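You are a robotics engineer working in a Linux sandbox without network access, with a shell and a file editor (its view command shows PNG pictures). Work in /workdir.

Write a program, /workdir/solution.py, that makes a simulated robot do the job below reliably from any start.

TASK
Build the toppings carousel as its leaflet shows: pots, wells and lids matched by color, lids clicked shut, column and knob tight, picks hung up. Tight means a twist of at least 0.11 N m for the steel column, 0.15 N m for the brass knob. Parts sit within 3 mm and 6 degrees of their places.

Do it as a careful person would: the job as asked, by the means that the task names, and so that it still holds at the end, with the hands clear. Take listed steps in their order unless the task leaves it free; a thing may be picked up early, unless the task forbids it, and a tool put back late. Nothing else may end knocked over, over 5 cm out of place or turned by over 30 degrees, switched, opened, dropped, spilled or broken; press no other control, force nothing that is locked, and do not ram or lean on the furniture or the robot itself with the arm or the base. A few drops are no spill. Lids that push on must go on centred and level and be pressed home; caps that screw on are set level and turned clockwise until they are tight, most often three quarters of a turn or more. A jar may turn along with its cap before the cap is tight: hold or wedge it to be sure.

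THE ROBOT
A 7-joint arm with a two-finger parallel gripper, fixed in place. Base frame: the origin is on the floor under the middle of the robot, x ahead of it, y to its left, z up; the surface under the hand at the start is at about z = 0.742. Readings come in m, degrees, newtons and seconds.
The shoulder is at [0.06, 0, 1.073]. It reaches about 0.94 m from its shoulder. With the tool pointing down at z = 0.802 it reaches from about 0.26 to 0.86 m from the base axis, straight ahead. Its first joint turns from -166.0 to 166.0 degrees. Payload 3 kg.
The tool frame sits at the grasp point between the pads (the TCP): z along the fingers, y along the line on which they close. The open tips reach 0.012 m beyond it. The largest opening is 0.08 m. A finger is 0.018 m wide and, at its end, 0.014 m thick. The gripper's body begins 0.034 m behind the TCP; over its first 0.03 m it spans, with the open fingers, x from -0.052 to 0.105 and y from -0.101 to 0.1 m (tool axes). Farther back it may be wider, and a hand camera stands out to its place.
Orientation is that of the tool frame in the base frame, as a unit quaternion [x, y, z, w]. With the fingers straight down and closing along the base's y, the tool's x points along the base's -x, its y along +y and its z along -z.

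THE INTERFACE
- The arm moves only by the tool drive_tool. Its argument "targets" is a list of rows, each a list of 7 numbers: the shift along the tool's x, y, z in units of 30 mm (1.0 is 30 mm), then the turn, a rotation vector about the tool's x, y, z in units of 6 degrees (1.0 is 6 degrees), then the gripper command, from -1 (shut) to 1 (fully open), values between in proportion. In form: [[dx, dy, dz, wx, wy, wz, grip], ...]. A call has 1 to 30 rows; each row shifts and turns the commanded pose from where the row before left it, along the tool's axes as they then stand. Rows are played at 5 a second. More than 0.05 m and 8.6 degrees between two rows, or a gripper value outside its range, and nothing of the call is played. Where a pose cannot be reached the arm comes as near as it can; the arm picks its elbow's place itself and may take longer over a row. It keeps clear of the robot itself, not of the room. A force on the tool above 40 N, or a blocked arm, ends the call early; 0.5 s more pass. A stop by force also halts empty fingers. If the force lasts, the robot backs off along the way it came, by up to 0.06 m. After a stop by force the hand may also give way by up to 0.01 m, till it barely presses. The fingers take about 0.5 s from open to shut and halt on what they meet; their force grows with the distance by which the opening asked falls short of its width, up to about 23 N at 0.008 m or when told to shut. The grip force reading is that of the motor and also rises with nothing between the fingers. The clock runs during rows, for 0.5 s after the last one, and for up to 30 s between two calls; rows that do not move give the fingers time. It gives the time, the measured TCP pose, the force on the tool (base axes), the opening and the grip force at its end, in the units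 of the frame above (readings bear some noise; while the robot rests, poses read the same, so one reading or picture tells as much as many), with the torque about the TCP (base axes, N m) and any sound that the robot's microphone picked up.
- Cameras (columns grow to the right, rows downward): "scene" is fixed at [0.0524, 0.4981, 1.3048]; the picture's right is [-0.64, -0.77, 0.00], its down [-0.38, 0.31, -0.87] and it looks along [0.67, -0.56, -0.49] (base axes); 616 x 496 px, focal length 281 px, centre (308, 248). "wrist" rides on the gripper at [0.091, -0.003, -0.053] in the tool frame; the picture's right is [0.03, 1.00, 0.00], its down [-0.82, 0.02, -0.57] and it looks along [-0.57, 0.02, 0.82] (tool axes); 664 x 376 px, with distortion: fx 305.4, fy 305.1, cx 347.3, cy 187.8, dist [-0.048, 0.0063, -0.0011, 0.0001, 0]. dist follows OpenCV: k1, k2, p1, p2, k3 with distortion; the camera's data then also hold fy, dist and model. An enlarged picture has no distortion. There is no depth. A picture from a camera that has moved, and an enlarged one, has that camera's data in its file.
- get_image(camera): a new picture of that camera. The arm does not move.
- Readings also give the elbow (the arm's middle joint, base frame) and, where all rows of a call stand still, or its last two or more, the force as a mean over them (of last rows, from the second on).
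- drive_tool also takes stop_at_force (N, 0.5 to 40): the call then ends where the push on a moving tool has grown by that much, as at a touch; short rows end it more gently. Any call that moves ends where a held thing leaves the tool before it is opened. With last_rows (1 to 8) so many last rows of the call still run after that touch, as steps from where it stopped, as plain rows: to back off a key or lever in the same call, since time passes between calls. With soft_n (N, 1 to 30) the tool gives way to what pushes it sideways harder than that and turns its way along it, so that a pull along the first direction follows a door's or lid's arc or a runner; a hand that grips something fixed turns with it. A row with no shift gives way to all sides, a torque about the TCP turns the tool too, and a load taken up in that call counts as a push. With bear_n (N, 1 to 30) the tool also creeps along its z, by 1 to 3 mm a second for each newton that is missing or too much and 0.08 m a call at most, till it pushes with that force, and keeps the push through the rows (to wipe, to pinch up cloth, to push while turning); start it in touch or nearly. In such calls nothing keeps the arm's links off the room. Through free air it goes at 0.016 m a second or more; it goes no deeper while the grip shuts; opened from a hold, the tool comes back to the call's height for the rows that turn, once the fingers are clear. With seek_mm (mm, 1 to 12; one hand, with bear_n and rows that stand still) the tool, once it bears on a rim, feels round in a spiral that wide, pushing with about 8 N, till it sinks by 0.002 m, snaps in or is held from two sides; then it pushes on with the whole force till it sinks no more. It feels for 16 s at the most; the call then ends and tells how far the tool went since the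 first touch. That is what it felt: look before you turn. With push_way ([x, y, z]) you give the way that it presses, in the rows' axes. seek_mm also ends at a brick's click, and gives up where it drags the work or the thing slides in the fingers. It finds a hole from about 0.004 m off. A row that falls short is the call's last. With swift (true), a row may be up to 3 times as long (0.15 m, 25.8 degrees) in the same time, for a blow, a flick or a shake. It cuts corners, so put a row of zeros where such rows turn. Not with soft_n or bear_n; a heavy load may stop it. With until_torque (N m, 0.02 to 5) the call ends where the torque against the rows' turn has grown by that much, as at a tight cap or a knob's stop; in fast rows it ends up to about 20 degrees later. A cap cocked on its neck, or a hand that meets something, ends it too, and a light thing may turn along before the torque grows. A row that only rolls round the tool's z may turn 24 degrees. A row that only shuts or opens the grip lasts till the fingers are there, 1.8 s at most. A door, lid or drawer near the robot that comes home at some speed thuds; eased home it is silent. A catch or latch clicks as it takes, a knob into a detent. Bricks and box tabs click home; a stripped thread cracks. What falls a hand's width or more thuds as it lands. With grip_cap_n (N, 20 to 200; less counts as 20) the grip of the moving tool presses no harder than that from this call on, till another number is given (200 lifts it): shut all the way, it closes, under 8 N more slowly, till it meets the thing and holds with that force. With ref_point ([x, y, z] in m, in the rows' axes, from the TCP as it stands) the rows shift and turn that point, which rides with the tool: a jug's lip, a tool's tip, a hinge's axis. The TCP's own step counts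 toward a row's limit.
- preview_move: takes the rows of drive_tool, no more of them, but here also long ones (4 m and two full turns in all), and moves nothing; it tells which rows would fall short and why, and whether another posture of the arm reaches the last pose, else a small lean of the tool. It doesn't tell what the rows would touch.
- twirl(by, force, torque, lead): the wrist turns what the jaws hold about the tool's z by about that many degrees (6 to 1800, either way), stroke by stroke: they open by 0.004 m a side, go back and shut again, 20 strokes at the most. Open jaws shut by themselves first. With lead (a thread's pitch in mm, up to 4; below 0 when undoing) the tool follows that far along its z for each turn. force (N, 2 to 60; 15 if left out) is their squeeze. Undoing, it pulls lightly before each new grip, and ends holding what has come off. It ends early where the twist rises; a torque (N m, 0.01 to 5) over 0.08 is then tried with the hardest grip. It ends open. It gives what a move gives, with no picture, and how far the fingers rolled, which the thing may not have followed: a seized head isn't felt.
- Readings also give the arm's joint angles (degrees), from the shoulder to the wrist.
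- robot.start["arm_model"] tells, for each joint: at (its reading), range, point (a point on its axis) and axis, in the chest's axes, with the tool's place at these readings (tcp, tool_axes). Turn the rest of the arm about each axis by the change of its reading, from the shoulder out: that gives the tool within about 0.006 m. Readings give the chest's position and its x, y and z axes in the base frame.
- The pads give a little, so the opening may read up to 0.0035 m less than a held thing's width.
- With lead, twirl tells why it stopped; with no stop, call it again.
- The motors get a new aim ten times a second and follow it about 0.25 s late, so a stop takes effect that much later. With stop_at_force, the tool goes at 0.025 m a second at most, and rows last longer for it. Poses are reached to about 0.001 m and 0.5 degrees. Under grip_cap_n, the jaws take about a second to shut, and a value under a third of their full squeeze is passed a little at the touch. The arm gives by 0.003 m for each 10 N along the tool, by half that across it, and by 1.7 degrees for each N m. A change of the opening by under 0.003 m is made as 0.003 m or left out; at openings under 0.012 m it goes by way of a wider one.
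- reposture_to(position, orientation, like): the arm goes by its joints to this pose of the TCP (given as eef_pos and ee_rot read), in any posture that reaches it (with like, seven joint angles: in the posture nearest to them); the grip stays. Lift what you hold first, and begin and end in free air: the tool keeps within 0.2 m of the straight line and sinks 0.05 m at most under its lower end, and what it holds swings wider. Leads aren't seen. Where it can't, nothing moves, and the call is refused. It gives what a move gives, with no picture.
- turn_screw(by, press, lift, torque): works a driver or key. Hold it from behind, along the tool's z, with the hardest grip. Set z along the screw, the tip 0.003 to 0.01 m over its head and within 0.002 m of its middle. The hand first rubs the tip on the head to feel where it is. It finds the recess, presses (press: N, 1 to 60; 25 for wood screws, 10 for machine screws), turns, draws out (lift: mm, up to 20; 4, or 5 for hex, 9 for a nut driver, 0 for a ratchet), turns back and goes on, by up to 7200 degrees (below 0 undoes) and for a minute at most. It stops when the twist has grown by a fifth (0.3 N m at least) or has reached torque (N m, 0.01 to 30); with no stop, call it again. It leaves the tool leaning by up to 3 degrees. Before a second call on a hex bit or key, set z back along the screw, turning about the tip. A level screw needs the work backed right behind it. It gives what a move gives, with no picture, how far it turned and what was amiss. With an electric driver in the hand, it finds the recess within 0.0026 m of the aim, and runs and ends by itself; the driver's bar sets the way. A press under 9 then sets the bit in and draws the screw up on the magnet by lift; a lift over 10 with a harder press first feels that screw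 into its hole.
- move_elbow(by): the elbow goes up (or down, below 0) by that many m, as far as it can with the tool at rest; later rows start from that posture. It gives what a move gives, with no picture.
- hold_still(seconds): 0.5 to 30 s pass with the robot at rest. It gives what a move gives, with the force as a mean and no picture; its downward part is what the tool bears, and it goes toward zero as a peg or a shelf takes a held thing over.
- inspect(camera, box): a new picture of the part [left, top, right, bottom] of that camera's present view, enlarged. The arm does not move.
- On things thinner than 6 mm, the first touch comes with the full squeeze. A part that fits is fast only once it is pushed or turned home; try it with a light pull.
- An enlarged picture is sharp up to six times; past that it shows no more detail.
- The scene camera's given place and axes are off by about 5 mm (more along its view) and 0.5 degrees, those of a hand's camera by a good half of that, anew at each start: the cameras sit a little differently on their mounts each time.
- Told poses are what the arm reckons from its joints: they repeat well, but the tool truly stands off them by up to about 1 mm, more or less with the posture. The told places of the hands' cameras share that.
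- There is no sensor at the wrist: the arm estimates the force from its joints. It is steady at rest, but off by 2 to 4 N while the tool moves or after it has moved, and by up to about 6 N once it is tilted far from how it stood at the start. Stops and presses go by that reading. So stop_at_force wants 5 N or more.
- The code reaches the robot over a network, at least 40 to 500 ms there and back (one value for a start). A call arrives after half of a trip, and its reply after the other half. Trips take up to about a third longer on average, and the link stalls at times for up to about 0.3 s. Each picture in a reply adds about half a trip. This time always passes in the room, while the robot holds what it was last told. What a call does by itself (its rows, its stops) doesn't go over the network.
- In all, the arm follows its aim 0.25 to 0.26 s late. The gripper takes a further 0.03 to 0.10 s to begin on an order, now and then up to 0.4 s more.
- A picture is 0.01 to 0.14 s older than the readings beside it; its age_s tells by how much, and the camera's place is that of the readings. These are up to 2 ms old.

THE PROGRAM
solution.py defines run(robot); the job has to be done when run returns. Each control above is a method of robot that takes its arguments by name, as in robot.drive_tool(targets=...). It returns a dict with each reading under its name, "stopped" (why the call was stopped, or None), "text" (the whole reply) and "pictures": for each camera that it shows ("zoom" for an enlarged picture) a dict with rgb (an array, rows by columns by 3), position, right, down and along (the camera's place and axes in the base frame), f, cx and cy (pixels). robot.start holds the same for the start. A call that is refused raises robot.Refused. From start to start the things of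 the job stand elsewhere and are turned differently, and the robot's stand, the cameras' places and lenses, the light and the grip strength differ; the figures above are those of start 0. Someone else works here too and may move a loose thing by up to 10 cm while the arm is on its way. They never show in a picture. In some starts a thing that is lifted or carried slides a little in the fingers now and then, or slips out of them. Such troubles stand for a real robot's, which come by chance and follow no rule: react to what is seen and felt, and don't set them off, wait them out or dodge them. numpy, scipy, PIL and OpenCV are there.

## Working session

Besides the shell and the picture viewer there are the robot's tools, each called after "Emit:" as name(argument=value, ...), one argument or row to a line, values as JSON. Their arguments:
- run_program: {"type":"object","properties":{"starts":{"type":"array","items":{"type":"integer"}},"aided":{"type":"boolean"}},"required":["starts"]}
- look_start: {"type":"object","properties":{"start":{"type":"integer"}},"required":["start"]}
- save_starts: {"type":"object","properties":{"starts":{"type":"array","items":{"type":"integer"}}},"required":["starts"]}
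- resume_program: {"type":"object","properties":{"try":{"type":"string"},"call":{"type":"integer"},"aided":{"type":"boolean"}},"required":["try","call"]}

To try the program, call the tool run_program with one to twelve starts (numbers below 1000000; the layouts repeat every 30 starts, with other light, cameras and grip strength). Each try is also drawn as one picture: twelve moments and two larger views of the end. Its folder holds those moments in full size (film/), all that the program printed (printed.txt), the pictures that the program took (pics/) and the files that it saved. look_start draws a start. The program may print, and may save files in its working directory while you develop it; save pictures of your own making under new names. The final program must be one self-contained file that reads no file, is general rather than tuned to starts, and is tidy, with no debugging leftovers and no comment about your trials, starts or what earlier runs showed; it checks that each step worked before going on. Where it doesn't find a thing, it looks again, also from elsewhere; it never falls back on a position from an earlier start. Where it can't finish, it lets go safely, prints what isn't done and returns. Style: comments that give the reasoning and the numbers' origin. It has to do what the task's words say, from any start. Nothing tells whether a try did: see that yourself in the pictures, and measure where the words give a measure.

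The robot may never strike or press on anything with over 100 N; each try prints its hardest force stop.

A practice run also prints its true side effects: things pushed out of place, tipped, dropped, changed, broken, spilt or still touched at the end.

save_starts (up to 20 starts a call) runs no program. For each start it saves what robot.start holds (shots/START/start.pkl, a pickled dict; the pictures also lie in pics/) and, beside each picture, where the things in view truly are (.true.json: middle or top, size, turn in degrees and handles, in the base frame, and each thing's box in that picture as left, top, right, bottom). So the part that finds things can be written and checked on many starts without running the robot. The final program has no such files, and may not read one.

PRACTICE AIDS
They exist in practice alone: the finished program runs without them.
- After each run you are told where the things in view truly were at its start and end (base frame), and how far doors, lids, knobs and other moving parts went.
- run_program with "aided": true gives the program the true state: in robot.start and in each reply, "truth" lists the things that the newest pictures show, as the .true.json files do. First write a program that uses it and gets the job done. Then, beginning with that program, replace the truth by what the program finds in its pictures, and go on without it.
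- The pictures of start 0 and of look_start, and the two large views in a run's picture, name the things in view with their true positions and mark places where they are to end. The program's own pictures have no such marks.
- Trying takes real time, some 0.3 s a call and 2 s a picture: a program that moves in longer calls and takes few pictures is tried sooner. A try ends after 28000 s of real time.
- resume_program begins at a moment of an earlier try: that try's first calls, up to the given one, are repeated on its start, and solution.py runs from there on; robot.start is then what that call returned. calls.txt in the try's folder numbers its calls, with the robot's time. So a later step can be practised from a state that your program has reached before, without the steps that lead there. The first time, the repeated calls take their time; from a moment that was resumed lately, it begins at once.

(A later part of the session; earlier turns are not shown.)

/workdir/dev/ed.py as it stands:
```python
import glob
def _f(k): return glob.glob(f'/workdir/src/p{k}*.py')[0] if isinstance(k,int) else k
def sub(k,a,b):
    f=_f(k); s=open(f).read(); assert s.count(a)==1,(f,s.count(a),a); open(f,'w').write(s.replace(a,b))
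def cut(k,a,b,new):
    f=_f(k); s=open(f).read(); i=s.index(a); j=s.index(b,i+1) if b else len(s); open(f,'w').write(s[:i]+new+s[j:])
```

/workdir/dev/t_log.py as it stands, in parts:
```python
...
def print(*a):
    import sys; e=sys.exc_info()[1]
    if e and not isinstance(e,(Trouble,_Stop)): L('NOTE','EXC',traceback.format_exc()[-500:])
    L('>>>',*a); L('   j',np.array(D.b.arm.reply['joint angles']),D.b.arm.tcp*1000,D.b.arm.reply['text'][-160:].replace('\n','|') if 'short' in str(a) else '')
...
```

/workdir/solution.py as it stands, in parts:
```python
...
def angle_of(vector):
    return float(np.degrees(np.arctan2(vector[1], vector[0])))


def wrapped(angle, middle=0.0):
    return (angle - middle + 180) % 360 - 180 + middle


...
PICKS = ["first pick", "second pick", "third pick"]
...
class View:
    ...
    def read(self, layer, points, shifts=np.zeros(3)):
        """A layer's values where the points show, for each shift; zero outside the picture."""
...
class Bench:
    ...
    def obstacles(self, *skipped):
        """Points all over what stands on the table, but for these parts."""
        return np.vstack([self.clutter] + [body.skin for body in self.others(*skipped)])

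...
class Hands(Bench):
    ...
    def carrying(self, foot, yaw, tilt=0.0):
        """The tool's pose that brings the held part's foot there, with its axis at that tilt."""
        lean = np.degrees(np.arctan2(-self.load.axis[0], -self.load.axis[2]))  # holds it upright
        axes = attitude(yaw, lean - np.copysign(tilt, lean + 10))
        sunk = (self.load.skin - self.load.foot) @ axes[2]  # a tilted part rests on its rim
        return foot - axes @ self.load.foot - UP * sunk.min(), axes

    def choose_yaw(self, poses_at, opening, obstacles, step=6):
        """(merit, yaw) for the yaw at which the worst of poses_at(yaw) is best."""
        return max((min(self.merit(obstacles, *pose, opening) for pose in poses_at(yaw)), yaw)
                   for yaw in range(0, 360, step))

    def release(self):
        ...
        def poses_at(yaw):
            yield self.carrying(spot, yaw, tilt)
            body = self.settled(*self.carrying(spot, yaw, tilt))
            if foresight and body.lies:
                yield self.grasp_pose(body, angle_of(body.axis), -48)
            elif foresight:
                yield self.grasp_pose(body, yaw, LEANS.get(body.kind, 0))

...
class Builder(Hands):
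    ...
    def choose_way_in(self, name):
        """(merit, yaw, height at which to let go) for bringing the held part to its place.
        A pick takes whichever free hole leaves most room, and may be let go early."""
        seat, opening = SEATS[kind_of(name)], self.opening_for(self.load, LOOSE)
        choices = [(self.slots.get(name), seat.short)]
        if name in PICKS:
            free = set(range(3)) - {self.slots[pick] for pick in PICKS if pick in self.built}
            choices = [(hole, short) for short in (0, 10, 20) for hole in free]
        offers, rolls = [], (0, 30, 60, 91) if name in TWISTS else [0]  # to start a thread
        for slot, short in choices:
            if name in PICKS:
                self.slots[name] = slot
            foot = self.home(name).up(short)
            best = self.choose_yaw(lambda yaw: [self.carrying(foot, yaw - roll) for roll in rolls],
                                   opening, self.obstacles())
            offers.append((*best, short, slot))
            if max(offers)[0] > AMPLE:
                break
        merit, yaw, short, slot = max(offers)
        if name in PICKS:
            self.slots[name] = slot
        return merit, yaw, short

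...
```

```bash
cd /workdir && python3 - <<'E'
exec(open('/workdir/dev/ed.py').read())
sub(6,'''    def choose_yaw(self, poses_at, opening, obstacles, step=6):
        """(merit, yaw) for the yaw at which the worst of poses_at(yaw) is best."""
        return max((min(self.merit(obstacles, *pose, opening) for pose in poses_at(yaw)), yaw)
                   for yaw in range(0, 360, step))
''','''    def choose_yaw(self, poses_at, opening, obstacles, step=6, blind=None):
        """(merit, yaw) for the yaw at which the worst of poses_at(yaw) is best. Round the yaw at
        which the camera is `blind`, a pose has to be much roomier to win."""
        offers = []
        for yaw in range(0, 360, step):
            merit = min(self.merit(obstacles, *pose, opening) for pose in poses_at(yaw))
            if blind is not None and abs(wrapped(yaw - blind)) < 45:
                merit = min(merit, merit / 3)
            offers.append((merit, yaw))
        return max(offers)
''')
sub(7,'''            best = self.choose_yaw(lambda yaw: [self.carrying(foot, yaw - roll) for roll in rolls],
                                   opening, self.obstacles())
''','''            # The last free hole alone shows how the hanger is turned, so the knob mustn't hide it.
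            blind = angle_of(foot - self.parts["base"].foot) if name == PICKS[-1] else None
            best = self.choose_yaw(lambda yaw: [self.carrying(foot, yaw - roll) for roll in rolls],
                                   opening, self.obstacles(), blind=blind)
''')
E
cat src/p*.py | grep -v '#DEV' > solution.py && python3 dev/lint.py solution.py && python3 -c "import solution" && cat src/p2*.py | grep -v '#DEV'
```

```text
unused globals ['run']
unread attrs set()
long []


# ---------------------------------------------------------------- seeing

class Camera:
    """What is learnt about the hand camera; older pictures gain from it too."""

    def __init__(self):
        self.mount = np.zeros(6)  # shift and turn off its told place, in its own axes
        self.white = np.ones(3, np.float32)  # the grey table's colour, to undo the colour cast


class View:
    """A picture without distortion, with the camera's place and the fingers' at the time."""

    def __init__(self, picture, camera, hand):
        self.rgb = np.asarray(picture["rgb"], np.uint8)
        self.told = np.asarray(picture["position"], float)
        self.told_axes = np.c_[picture["right"], picture["down"], picture["along"]]
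        self.f = picture["f"]
        self.centre = np.array([picture["cx"], picture["cy"]]) - 0.5
        self.camera, self.hand = camera, hand
        self.fields = {}

    @property
    def eye(self):
        return self.told + self.told_axes @ self.camera.mount[:3]

    def project(self, points, change=0.0):
        mount = self.camera.mount + change
        axes = self.told_axes @ turned(mount[3:])
        q = (points - self.told - self.told_axes @ mount[:3]) @ axes
        return self.centre + self.f * q[..., :2] / np.maximum(q[..., 2:], 1e-3)

    def within(self, uv, border=3):
        (u, v), (rows, columns) = uv.T, self.rgb.shape[:2]
        return (u > border) & (v > border) & (u < columns - 1 - border) & (v < rows - 1 - border)

    def pixel(self, point):
        """Size of a pixel at that point."""
        return max((point - self.told) @ self.told_axes[:, 2], 0.02) / self.f

    def read(self, layer, points, shifts=np.zeros(3)):
        """A layer's values where the points show, for each shift; zero outside the picture."""
        axes = self.told_axes @ turned(self.camera.mount[3:])
        x, y, z = (np.add.outer(shifts @ axis, (points - self.eye) @ axis) for axis in axes.T)
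        z = self.f / np.maximum(z, 1e-3)
        columns, rows = (
            ((across * z + middle + 0.5) * (size / full) + 1).clip(0, size + 1).astype(int)
            for across, middle, size, full
            in zip((x, y), self.centre, layer.shape[::-1], self.rgb.shape[1::-1]))
        return np.pad(layer, 1)[rows, columns]

    @cached_property
    def soft(self):
        """Square roots, so that edges in the shade count about as much as those in the light."""
        return cv2.GaussianBlur(np.sqrt(self.rgb.astype(np.float32) + 8), (0, 0), 0.9)

    @staticmethod
    def slopes(image):
        """Squared slope per pixel as a complex number, its angle twice the slope's direction."""
        slope = cv2.Sobel(image, cv2.CV_32F, 1, 0) + 1j * cv2.Sobel(image, cv2.CV_32F, 0, 1)
        return (slope * slope).sum(2) / 64

    @cached_property
    def grain(self):
        """The slope that mere noise gives: most of any picture is plain surface."""
        return float(np.sqrt(np.percentile(abs(self.slopes(self.soft))[::3, ::3], 35))) + 0.005

    def field(self, shrink):
        """Edge directions of the picture made smaller, of length 1 on any clear edge."""
        if shrink not in self.fields:
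            image = cv2.resize(self.soft, None, fx=1 / shrink, fy=1 / shrink,
                               interpolation=cv2.INTER_AREA)
            slopes = self.slopes(image)
            self.fields[shrink] = slopes / (abs(slopes) + (0.1 + 1.5 * self.grain) ** 2)
        return self.fields[shrink]

    @cached_property
    def blurred(self):
        return cv2.GaussianBlur(self.rgb.astype(np.float32), (0, 0), 1.3) + 1

    @cached_property
    def hsv(self):
        return cv2.split(cv2.cvtColor(self.blurred / self.camera.white, cv2.COLOR_RGB2HSV))

    @cached_property
    def bare(self):
        """Where a whole picture shows bare table: wide grey stretches without an edge."""
        slope = np.sqrt(abs(self.slopes(np.log(self.blurred + 12))))
        plain = (slope < 0.025 + 3 * np.percentile(slope, 30)) & (self.hsv[1] < 0.22)
        labels, _ = ndimage.label(ndimage.binary_opening(plain, np.ones((5, 5))))
        return (np.bincount(labels.ravel())[labels] > 0.05 * labels.size) & (labels > 0)

    @cached_property
    def painted(self):
        """For each paint, where the picture may show it."""
        hue, saturation, value = self.hsv
        level, pale = np.median(value), saturation < 0.25
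        masks = {paint: ((hue - low) % 360 < high - low) & ~pale
                 for paint, (low, high) in HUES.items()}
        # Yellow, wood and brass burn out to white under a lamp.
        masks["yellow"] |= pale & (value > 1.2 * level) & ~self.bare
        return {**masks, "black": value < 0.45 * level, "steel": pale & ~self.bare,
                "grey": pale & (value < 1.1 * level) & ~self.bare}

    def wears(self, body, paint):
        """The share of the body's near side that has this paint. Tops tell less: they glare,
        and a pot's shows its topping."""
        way = angle_of(body.local(self.eye))
        side = [heading(way + angle) * body.shape.radius * 0.85 + UP * height * MM
                for angle in (-35, 0, 35) for height in np.linspace(*CORES[body.kind], 3)]
        return self.read(self.painted[paint], body.world(np.array(side))).mean()

    def covered(self, bodies):
        """Where these bodies show, with a border for their blurred edges."""
        mask = np.zeros(self.rgb.shape[:2], np.uint8)
        for body in bodies:
            uv = self.project(body.skin)
            if self.within(uv).any():
                cv2.fillConvexPoly(mask, cv2.convexHull(uv.clip(-999, 1999).astype(np.int32)), 1)
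        return cv2.dilate(mask, np.ones((11, 11), np.uint8)) > 0

    def shows(self, points):
        shown = self.within(self.project(points))
        shown[shown] = ~self.behind_fingers(points[shown])
        return shown

    def behind_fingers(self, points):
        tcp, axes, width = self.hand
        eye = (self.eye - tcp) @ axes
        ray = (points - self.eye) @ axes + 1e-9
        hidden = np.zeros(len(points), bool)
        for box in finger_boxes(width):
            cuts = (box[:, None] - eye) / ray
            enter, leave = cuts.min(0).max(1), cuts.max(0).min(1)
            hidden |= (enter < leave) & (enter < 1) & (leave > 0)
        return hidden

    def edges(self, body, others=()):
        """The body's edge points that nothing hides (own axes), their pixels and normals."""
        local, tangents = body.shape.edges(body.local(self.eye))
        points = body.world(local)
        sight = self.eye - points
        sight /= np.linalg.norm(sight, axis=1)[:, None]
        shown = ~self.behind_fingers(points)
        for other in (body, *others):
            along = ((other.middle - points) * sight).sum(1)
            miss = np.linalg.norm(points + sight * along[:, None] - other.middle, axis=1)
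            near = shown & (miss < other.bulk)
            if near.any():
                steps = along[near, None] + np.arange(-other.bulk, other.bulk, 1.5 * MM)
                ray = points[near, None] + sight[near, None] * steps[..., None]
                shown[near] = ~(other.shape.holds(other.local(ray)) & (steps > MM)).any(1)
        uv = self.project(points[shown])
        way = self.project(body.world(local + 1e-4 * tangents)[shown]) - uv
        way /= np.linalg.norm(way, axis=1)[:, None] + 1e-12
        return local[shown], uv, np.c_[-way[:, 1], way[:, 0]]

    def likeness(self, body, shifts, step, others=()):
        """For each shift, how well the body's edges run along the picture's (-1 to 1)."""
        local, _, normals = self.edges(body, others)
        if len(local) < 12:
            return np.zeros(len(shifts))
        some = slice(None, None, 1 + len(local) // 160)
        field = self.field(max(1, round(step / self.pixel(body.middle))))
        found = self.read(field, body.world(local[some]), shifts)
        return (found @ (normals[some, 0] - 1j * normals[some, 1]) ** 2).real / found.shape[1]

    def match(self, body, others, reach):
        """Looks across each of the body's edges, up to `reach`, for an edge in the picture.

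        Gives the points (own axes), the pixels found, the normals, and weights (0: none).
        """
        local, uv, normals = self.edges(body, others)
        keep = self.within(uv)
        local, uv, normals = local[keep], uv[keep], normals[keep]
        if not len(uv):
            return local, uv, normals, np.zeros(0)
        reach = max(reach / self.pixel(body.middle), 1.5)
        steps = np.arange(-int(2 * reach) - 3, int(2 * reach) + 4) / 2
        line = uv[:, None] + normals[:, None] * steps[:, None]
        beside = 1.5 * np.c_[normals[:, 1], -normals[:, 0]][:, None]
        left, right = (cv2.remap(self.soft, (line + side).astype(np.float32), None,
                                 cv2.INTER_CUBIC, borderMode=cv2.BORDER_REPLICATE)
                       for side in (beside, -beside))
        across = np.linalg.norm((left + right)[:, 4:] - (left + right)[:, :-4], axis=2) / 4
        along = np.linalg.norm(left - right, axis=2)[:, 3:-3] / 3
        before, slope, after, steps = across[:, :-2], across[:, 1:-1], across[:, 2:], steps[3:-3]
        least = 0.03 + 1.5 * self.grain
        peaks = (slope >= before) & (slope > after) & (slope > least) & (along < 0.5 * slope)
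        best = (peaks * np.sqrt(slope) * np.exp(-(steps / reach) ** 2)).argmax(1)
        pick = np.arange(len(uv)), best
        bend = np.minimum(before + after - 2 * slope, -1e-9)
        offset = steps[best] + np.clip((before - after) / bend / 4, -0.5, 0.5)[pick]
        weight = peaks[pick] * np.minimum(slope[pick] / (4 * least), 1)
        return local, uv + normals * offset[:, None], normals, weight

    def support(self, body, others=(), crosswise=False):
        """The share of the body's edges that the picture shows within a pixel or 0.6 mm.
        With `crosswise`, only edges that run across the picture count."""
        local, found, normals, weight = self.match(body, others, 0.7 * MM)
        miss = np.linalg.norm(self.project(body.world(local)) - found, axis=1)
        near = np.exp(-(miss / max(1.2, 0.6 * MM / self.pixel(body.middle))) ** 4) * (weight > 0)
        if crosswise:
            near = near[abs(normals[:, 1]) > 0.6]
        return float(near.sum() / max(len(near), 10 if crosswise else 30))

    def offset(self, body, moved):
        """How far, at most, the edges of the moved body show beside the body's."""
        local, uv, normals = self.edges(body)
        across = ((self.project(moved.world(local)) - uv) * normals).sum(1)[self.within(uv)]
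        return abs(across).max(initial=0) * self.pixel(body.middle)


def nudged(body, change):
    """The body shifted (0-2), turned about its middle (3-5) and grown (6)."""
    grown = replace(body, scale=body.scale * (1 + change[6]))
    return grown.swung(turned(change[3:6]), body.middle).shifted(change[:3])


def fit(views, body, others=(), shift=(4, 4, 0), turn=None, size=0.0, mount=False,
        reaches=(2, 1.2, 0.7, 0.5)):
    """Moves the body till its edges lie on those in the views, by robust least squares.

    `shift` (mm), `turn` and `size` say how far it may be off (0: not at all); `reaches` (mm)
    how far to look for edges in each round. With `mount`, the camera's seat is fitted too.
    """
    if turn is None:
        turn = 0, 0, 10 * (body.shape.count > 1 or body.lies)
    doubt = np.r_[np.array(shift) * MM, turn, size,
                  np.repeat([4 * MM, 0.3], 3) * mount]  # the seat's error: task text
    units = np.diag(doubt)[doubt > 0]
    amounts = np.zeros(len(units))
    camera = views[0].camera
    seat = camera.mount
    for reach in reaches:
        now = nudged(body, amounts @ units)
        matches = [view.match(now, others, reach * MM) for view in views]
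        # An edge is good to 0.7 pixels or 0.15 mm; neighbours err alike, so six count as one.
        noises = [max(0.7, 0.15 * MM / view.pixel(now.middle)) for view in views]
        weight = np.concatenate([match[3] for match in matches]) / 6

        def misses(amounts):
            change = amounts @ units
            moved, off = nudged(body, change), seat + change[7:] - camera.mount
            return np.concatenate([
                ((view.project(moved.world(local), off) - found) * normals).sum(1) / noise
                for view, noise, (local, found, normals, _) in zip(views, noises, matches)])

        miss, probes = misses(amounts), np.eye(len(units))
        slope = np.array([misses(amounts + 1e-3 * probe) - miss for probe in probes]).T / 1e-3
        step = np.zeros(len(units))
        for _ in range(6):
            trust = weight / (1 + ((miss + slope @ step) / (2.5 * reach)) ** 2)
            step = -np.linalg.solve(slope.T * trust @ slope + probes,
                                    slope.T * trust @ miss + amounts)
        amounts = amounts + step
        camera.mount = seat + (amounts @ units)[7:]
    return nudged(body, amounts @ units)


def snap(views, bodies, shifts, step, others=()):
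    """Of these bodies, each tried at all shifts (`step` apart), the one most like the views."""
    scores = np.mean([[view.likeness(body, shifts, step, others) for body in bodies]
                      for view in views], 0)
    which, where = np.unravel_index(scores.argmax(), scores.shape)
    return bodies[which].shifted(shifts[where]), scores.max()


def slid(view, load, others, pushed):
    """A held body as the view shows it: unmoved, slid along its axis or, if something has
    pushed it, swung between the pads.

    Only crosswise edges tell, as the camera sits in the plane in which it can move. Light and
    background alone shift them by up to 1.5 mm, so the simpler story wins unless it clearly fails.
    """
    swings = [load.swung(turned([0, angle, 0]), load.pivot) for angle in range(-30, 31, 3)]
    along = np.outer(np.arange(-15, 15.5, 0.5) * MM, load.axis)
    best = view.support(load, others, crosswise=True)
    for bodies, turn in (([load], 0.2), (swings, 3))[:1 + pushed]:
        guess = fit([view], snap([view], bodies, along, MM, others)[0], others,
                    shift=(0.5, 0.2, 1), turn=(0.3, turn, 0.3))
        support = view.support(guess, others, crosswise=True)
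        if support > best + 0.25 and view.offset(load, guess) > 1.5 * MM:
            load = guess
        best = max(best, support)
    return load


def spins(body, step=1.5 * MM):
    """The body in all turns that put its wells or holes `step` apart; if it lies, in nearby
    ones that put its ends so far apart."""
    if body.lies:
        return [body.swung(turned(UP * angle), body.middle)
                for angle in np.arange(-16, 16, np.degrees(step / body.bulk))]
    if body.shape.count == 1:
        return [body]
    half = 180 / body.shape.count
    return [body.spun(a) for a in np.arange(-half, half, np.degrees(step / body.shape.offset))]


def located(view, body, others, reach, leeway=0):
    """The body where the view shows it best, within `reach` of its place. Its height may be off
    by about `leeway` (mm)."""
    step = max(1.2 * MM, reach / 40)
    body = snap([view], spins(body, 1.3 * step), grid(reach, step), step, others)[0]
    return fit([view], body, others, shift=(4, 4, leeway), reaches=(3, 2, 1.2, 0.7, 0.5))


def overturned(view, body, others):
    """The body resting on another side, if a close view fits that better; else None.

    A wrong pose matches up to 0.7 of the edges by chance, and of the many lying ones the best
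    has a start. An open end has fainter edges than a closed one.
    """
    def merit(pose):
        handicap = 0.12 * (pose is not body and (pose.lies or body.lies))
        return view.support(pose, others) - 0.025 * pose.axis[2] - handicap

    rests = [body.swung(turned(UP * yaw) @ turned([0, tilt, 0]) @ body.axes.T, body.middle)
             for tilt in (0, 90, 180) for yaw in range(0, 360, 30 if tilt == 90 else 360)]
    poses = [pose.resting(body.span[0]) for pose in rests if abs(pose.axis @ body.axis) < 0.9]
    poses.append(body.swung(turned(180 * body.axes[:, 0]), body.middle))
    rival = max((located(view, pose, others, 6 * MM) for pose in poses), key=merit)
    return rival if merit(rival) > max(merit(body), 0.58) else None
```

Emit:
run_program(
  starts=[43529,46500],
)

```text
start 43529: the program ran to its end; ended at 1474 s after 758 calls; force stops 0; side effects: none; picture: runs/058_start43529/film.png
truly, at the start (base frame, m): carousel base middle [0.517, 0.331, 0.776], turned 88.0 degrees; brass ring middle [0.459, -0.013, 0.746], turned 51.0 degrees; bamboo turntable middle [0.69, 0.607, 0.756], turned -81.0 degrees; pick hanger middle [0.68, 0.192, 0.748], turned -97.0 degrees; red topping pot middle [0.384, 0.38, 0.765], turned -150.0 degrees; blue topping pot middle [0.442, 0.494, 0.765], turned -155.0 degrees; green topping pot middle [0.537, 0.548, 0.765], turned -180.0 degrees; yellow topping pot middle [0.564, 0.489, 0.765], turned -131.0 degrees; purple topping pot middle [0.516, 0.628, 0.765], turned 85.0 degrees; fruit pick middle [0.725, 0.062, 0.789], turned 131.0 degrees; fruit pick middle [0.748, 0.022, 0.789], turned -134.0 degrees; fruit pick middle [0.772, -0.018, 0.789], turned -142.0 degrees; steel column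 middle [0.757, 0.288, 0.797], turned 130.0 degrees; brass knob middle [0.708, 0.335, 0.752], turned -24.0 degrees; red pot lid middle [0.47, 0.064, 0.746], turned 108.0 degrees; blue pot lid middle [0.439, 0.25, 0.746], turned 28.0 degrees
truly, at the end (base frame, m): bamboo turntable middle [0.516, 0.331, 0.785], turned -113.0 degrees; pick hanger middle [0.516, 0.332, 0.897], turned -86.0 degrees; red topping pot middle [0.461, 0.356, 0.8], turned 180.0 degrees; blue topping pot middle [0.476, 0.286, 0.8], turned -109.0 degrees; green topping pot middle [0.547, 0.279, 0.8], turned -157.0 degrees; yellow topping pot middle [0.576, 0.345, 0.8], turned -67.0 degrees; purple topping pot middle [0.521, 0.393, 0.8], turned 158.0 degrees; fruit pick middle [0.529, 0.314, 0.888], turned -178.0 degrees; fruit pick middle [0.525, 0.352, 0.888], turned -167.0 degrees; fruit pick middle [0.493, 0.331, 0.888], turned -169.0 degrees; steel column middle [0.517, 0.332, 0.859], turned -129.0 degrees; brass knob middle [0.517, 0.332, 0.918], turned 79.0 degrees; red pot lid middle [0.461, 0.356, 0.824], turned -6.0 degrees; blue pot lid middle [0.476, 0.286, 0.824], turned -42.0 degrees; green pot lid middle [0.547, 0.279, 0.824], turned -117.0 degrees; yellow pot lid middle [0.576, 0.345, 0.824], turned 17.0 degrees
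The carousel is built.

start 46500: the program ran to its end; ended at 1249 s after 702 calls; force stops 0; side effects: none; picture: runs/058_start46500/film.png
truly, at the start (base frame, m): carousel base middle [0.535, 0.091, 0.775], turned -80.0 degrees; brass ring middle [0.693, -0.206, 0.747], turned 169.0 degrees; bamboo turntable middle [0.786, 0.208, 0.757], turned -78.0 degrees; pick hanger middle [0.503, -0.038, 0.749], turned 35.0 degrees; red topping pot middle [0.409, 0.214, 0.765], turned -74.0 degrees; blue topping pot middle [0.638, 0.37, 0.765], turned 112.0 degrees; green topping pot middle [0.561, 0.254, 0.765], turned -139.0 degrees; yellow topping pot middle [0.393, 0.277, 0.765], turned -166.0 degrees; purple topping pot middle [0.651, 0.219, 0.765], turned 62.0 degrees; fruit pick middle [0.811, -0.105, 0.788], turned 75.0 degrees; fruit pick middle [0.805, -0.147, 0.788], turned -136.0 degrees; fruit pick middle [0.799, -0.189, 0.788], turned 127.0 degrees; steel column middle [0.782, 0.054, 0.794], turned 98.0 degrees; brass knob middle [0.685, 0.126, 0.753], turned 54.0 degrees; red pot lid middle [0.668, -0.088, 0.748], turned 44.0 degrees; blue pot lid middle [0.589, -0.173, 0.748], turned 33.0 degrees
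truly, at the end (base frame, m): bamboo turntable middle [0.534, 0.087, 0.783], turned -75.0 degrees; pick hanger middle [0.534, 0.089, 0.887], turned 50.0 degrees; red topping pot middle [0.48, 0.073, 0.797], turned -70.0 degrees; blue topping pot middle [0.531, 0.031, 0.797], turned 163.0 degrees; green topping pot middle [0.586, 0.067, 0.797], turned -58.0 degrees; yellow topping pot middle [0.57, 0.133, 0.797], turned -139.0 degrees; purple topping pot middle [0.504, 0.135, 0.797], turned -151.0 degrees; fruit pick middle [0.514, 0.081, 0.878], turned 65.0 degrees; fruit pick middle [0.551, 0.075, 0.878], turned -52.0 degrees; fruit pick middle [0.538, 0.109, 0.878], turned 89.0 degrees; steel column middle [0.534, 0.089, 0.852], turned -108.0 degrees; brass knob middle [0.534, 0.089, 0.906], turned -145.0 degrees; red pot lid middle [0.48, 0.073, 0.82], turned 77.0 degrees; blue pot lid middle [0.531, 0.031, 0.82], turned 86.0 degrees; green pot lid middle [0.586, 0.067, 0.82], turned -167.0 degrees; yellow pot lid middle [0.57, 0.133, 0.82], turned -10.0 degrees
The carousel is built.
```

```bash
cd /workdir && mkdir -p old/v8 && cp -r src solution.py old/v8/ && python3 -c "print([n%30 for n in (50011,51002,52023,53014,54005,55026,56017,57029,58020,59018,60009,61000)])"
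```

```text
[1, 2, 3, 4, 5, 6, 7, 29, 0, 8, 9, 10]
```

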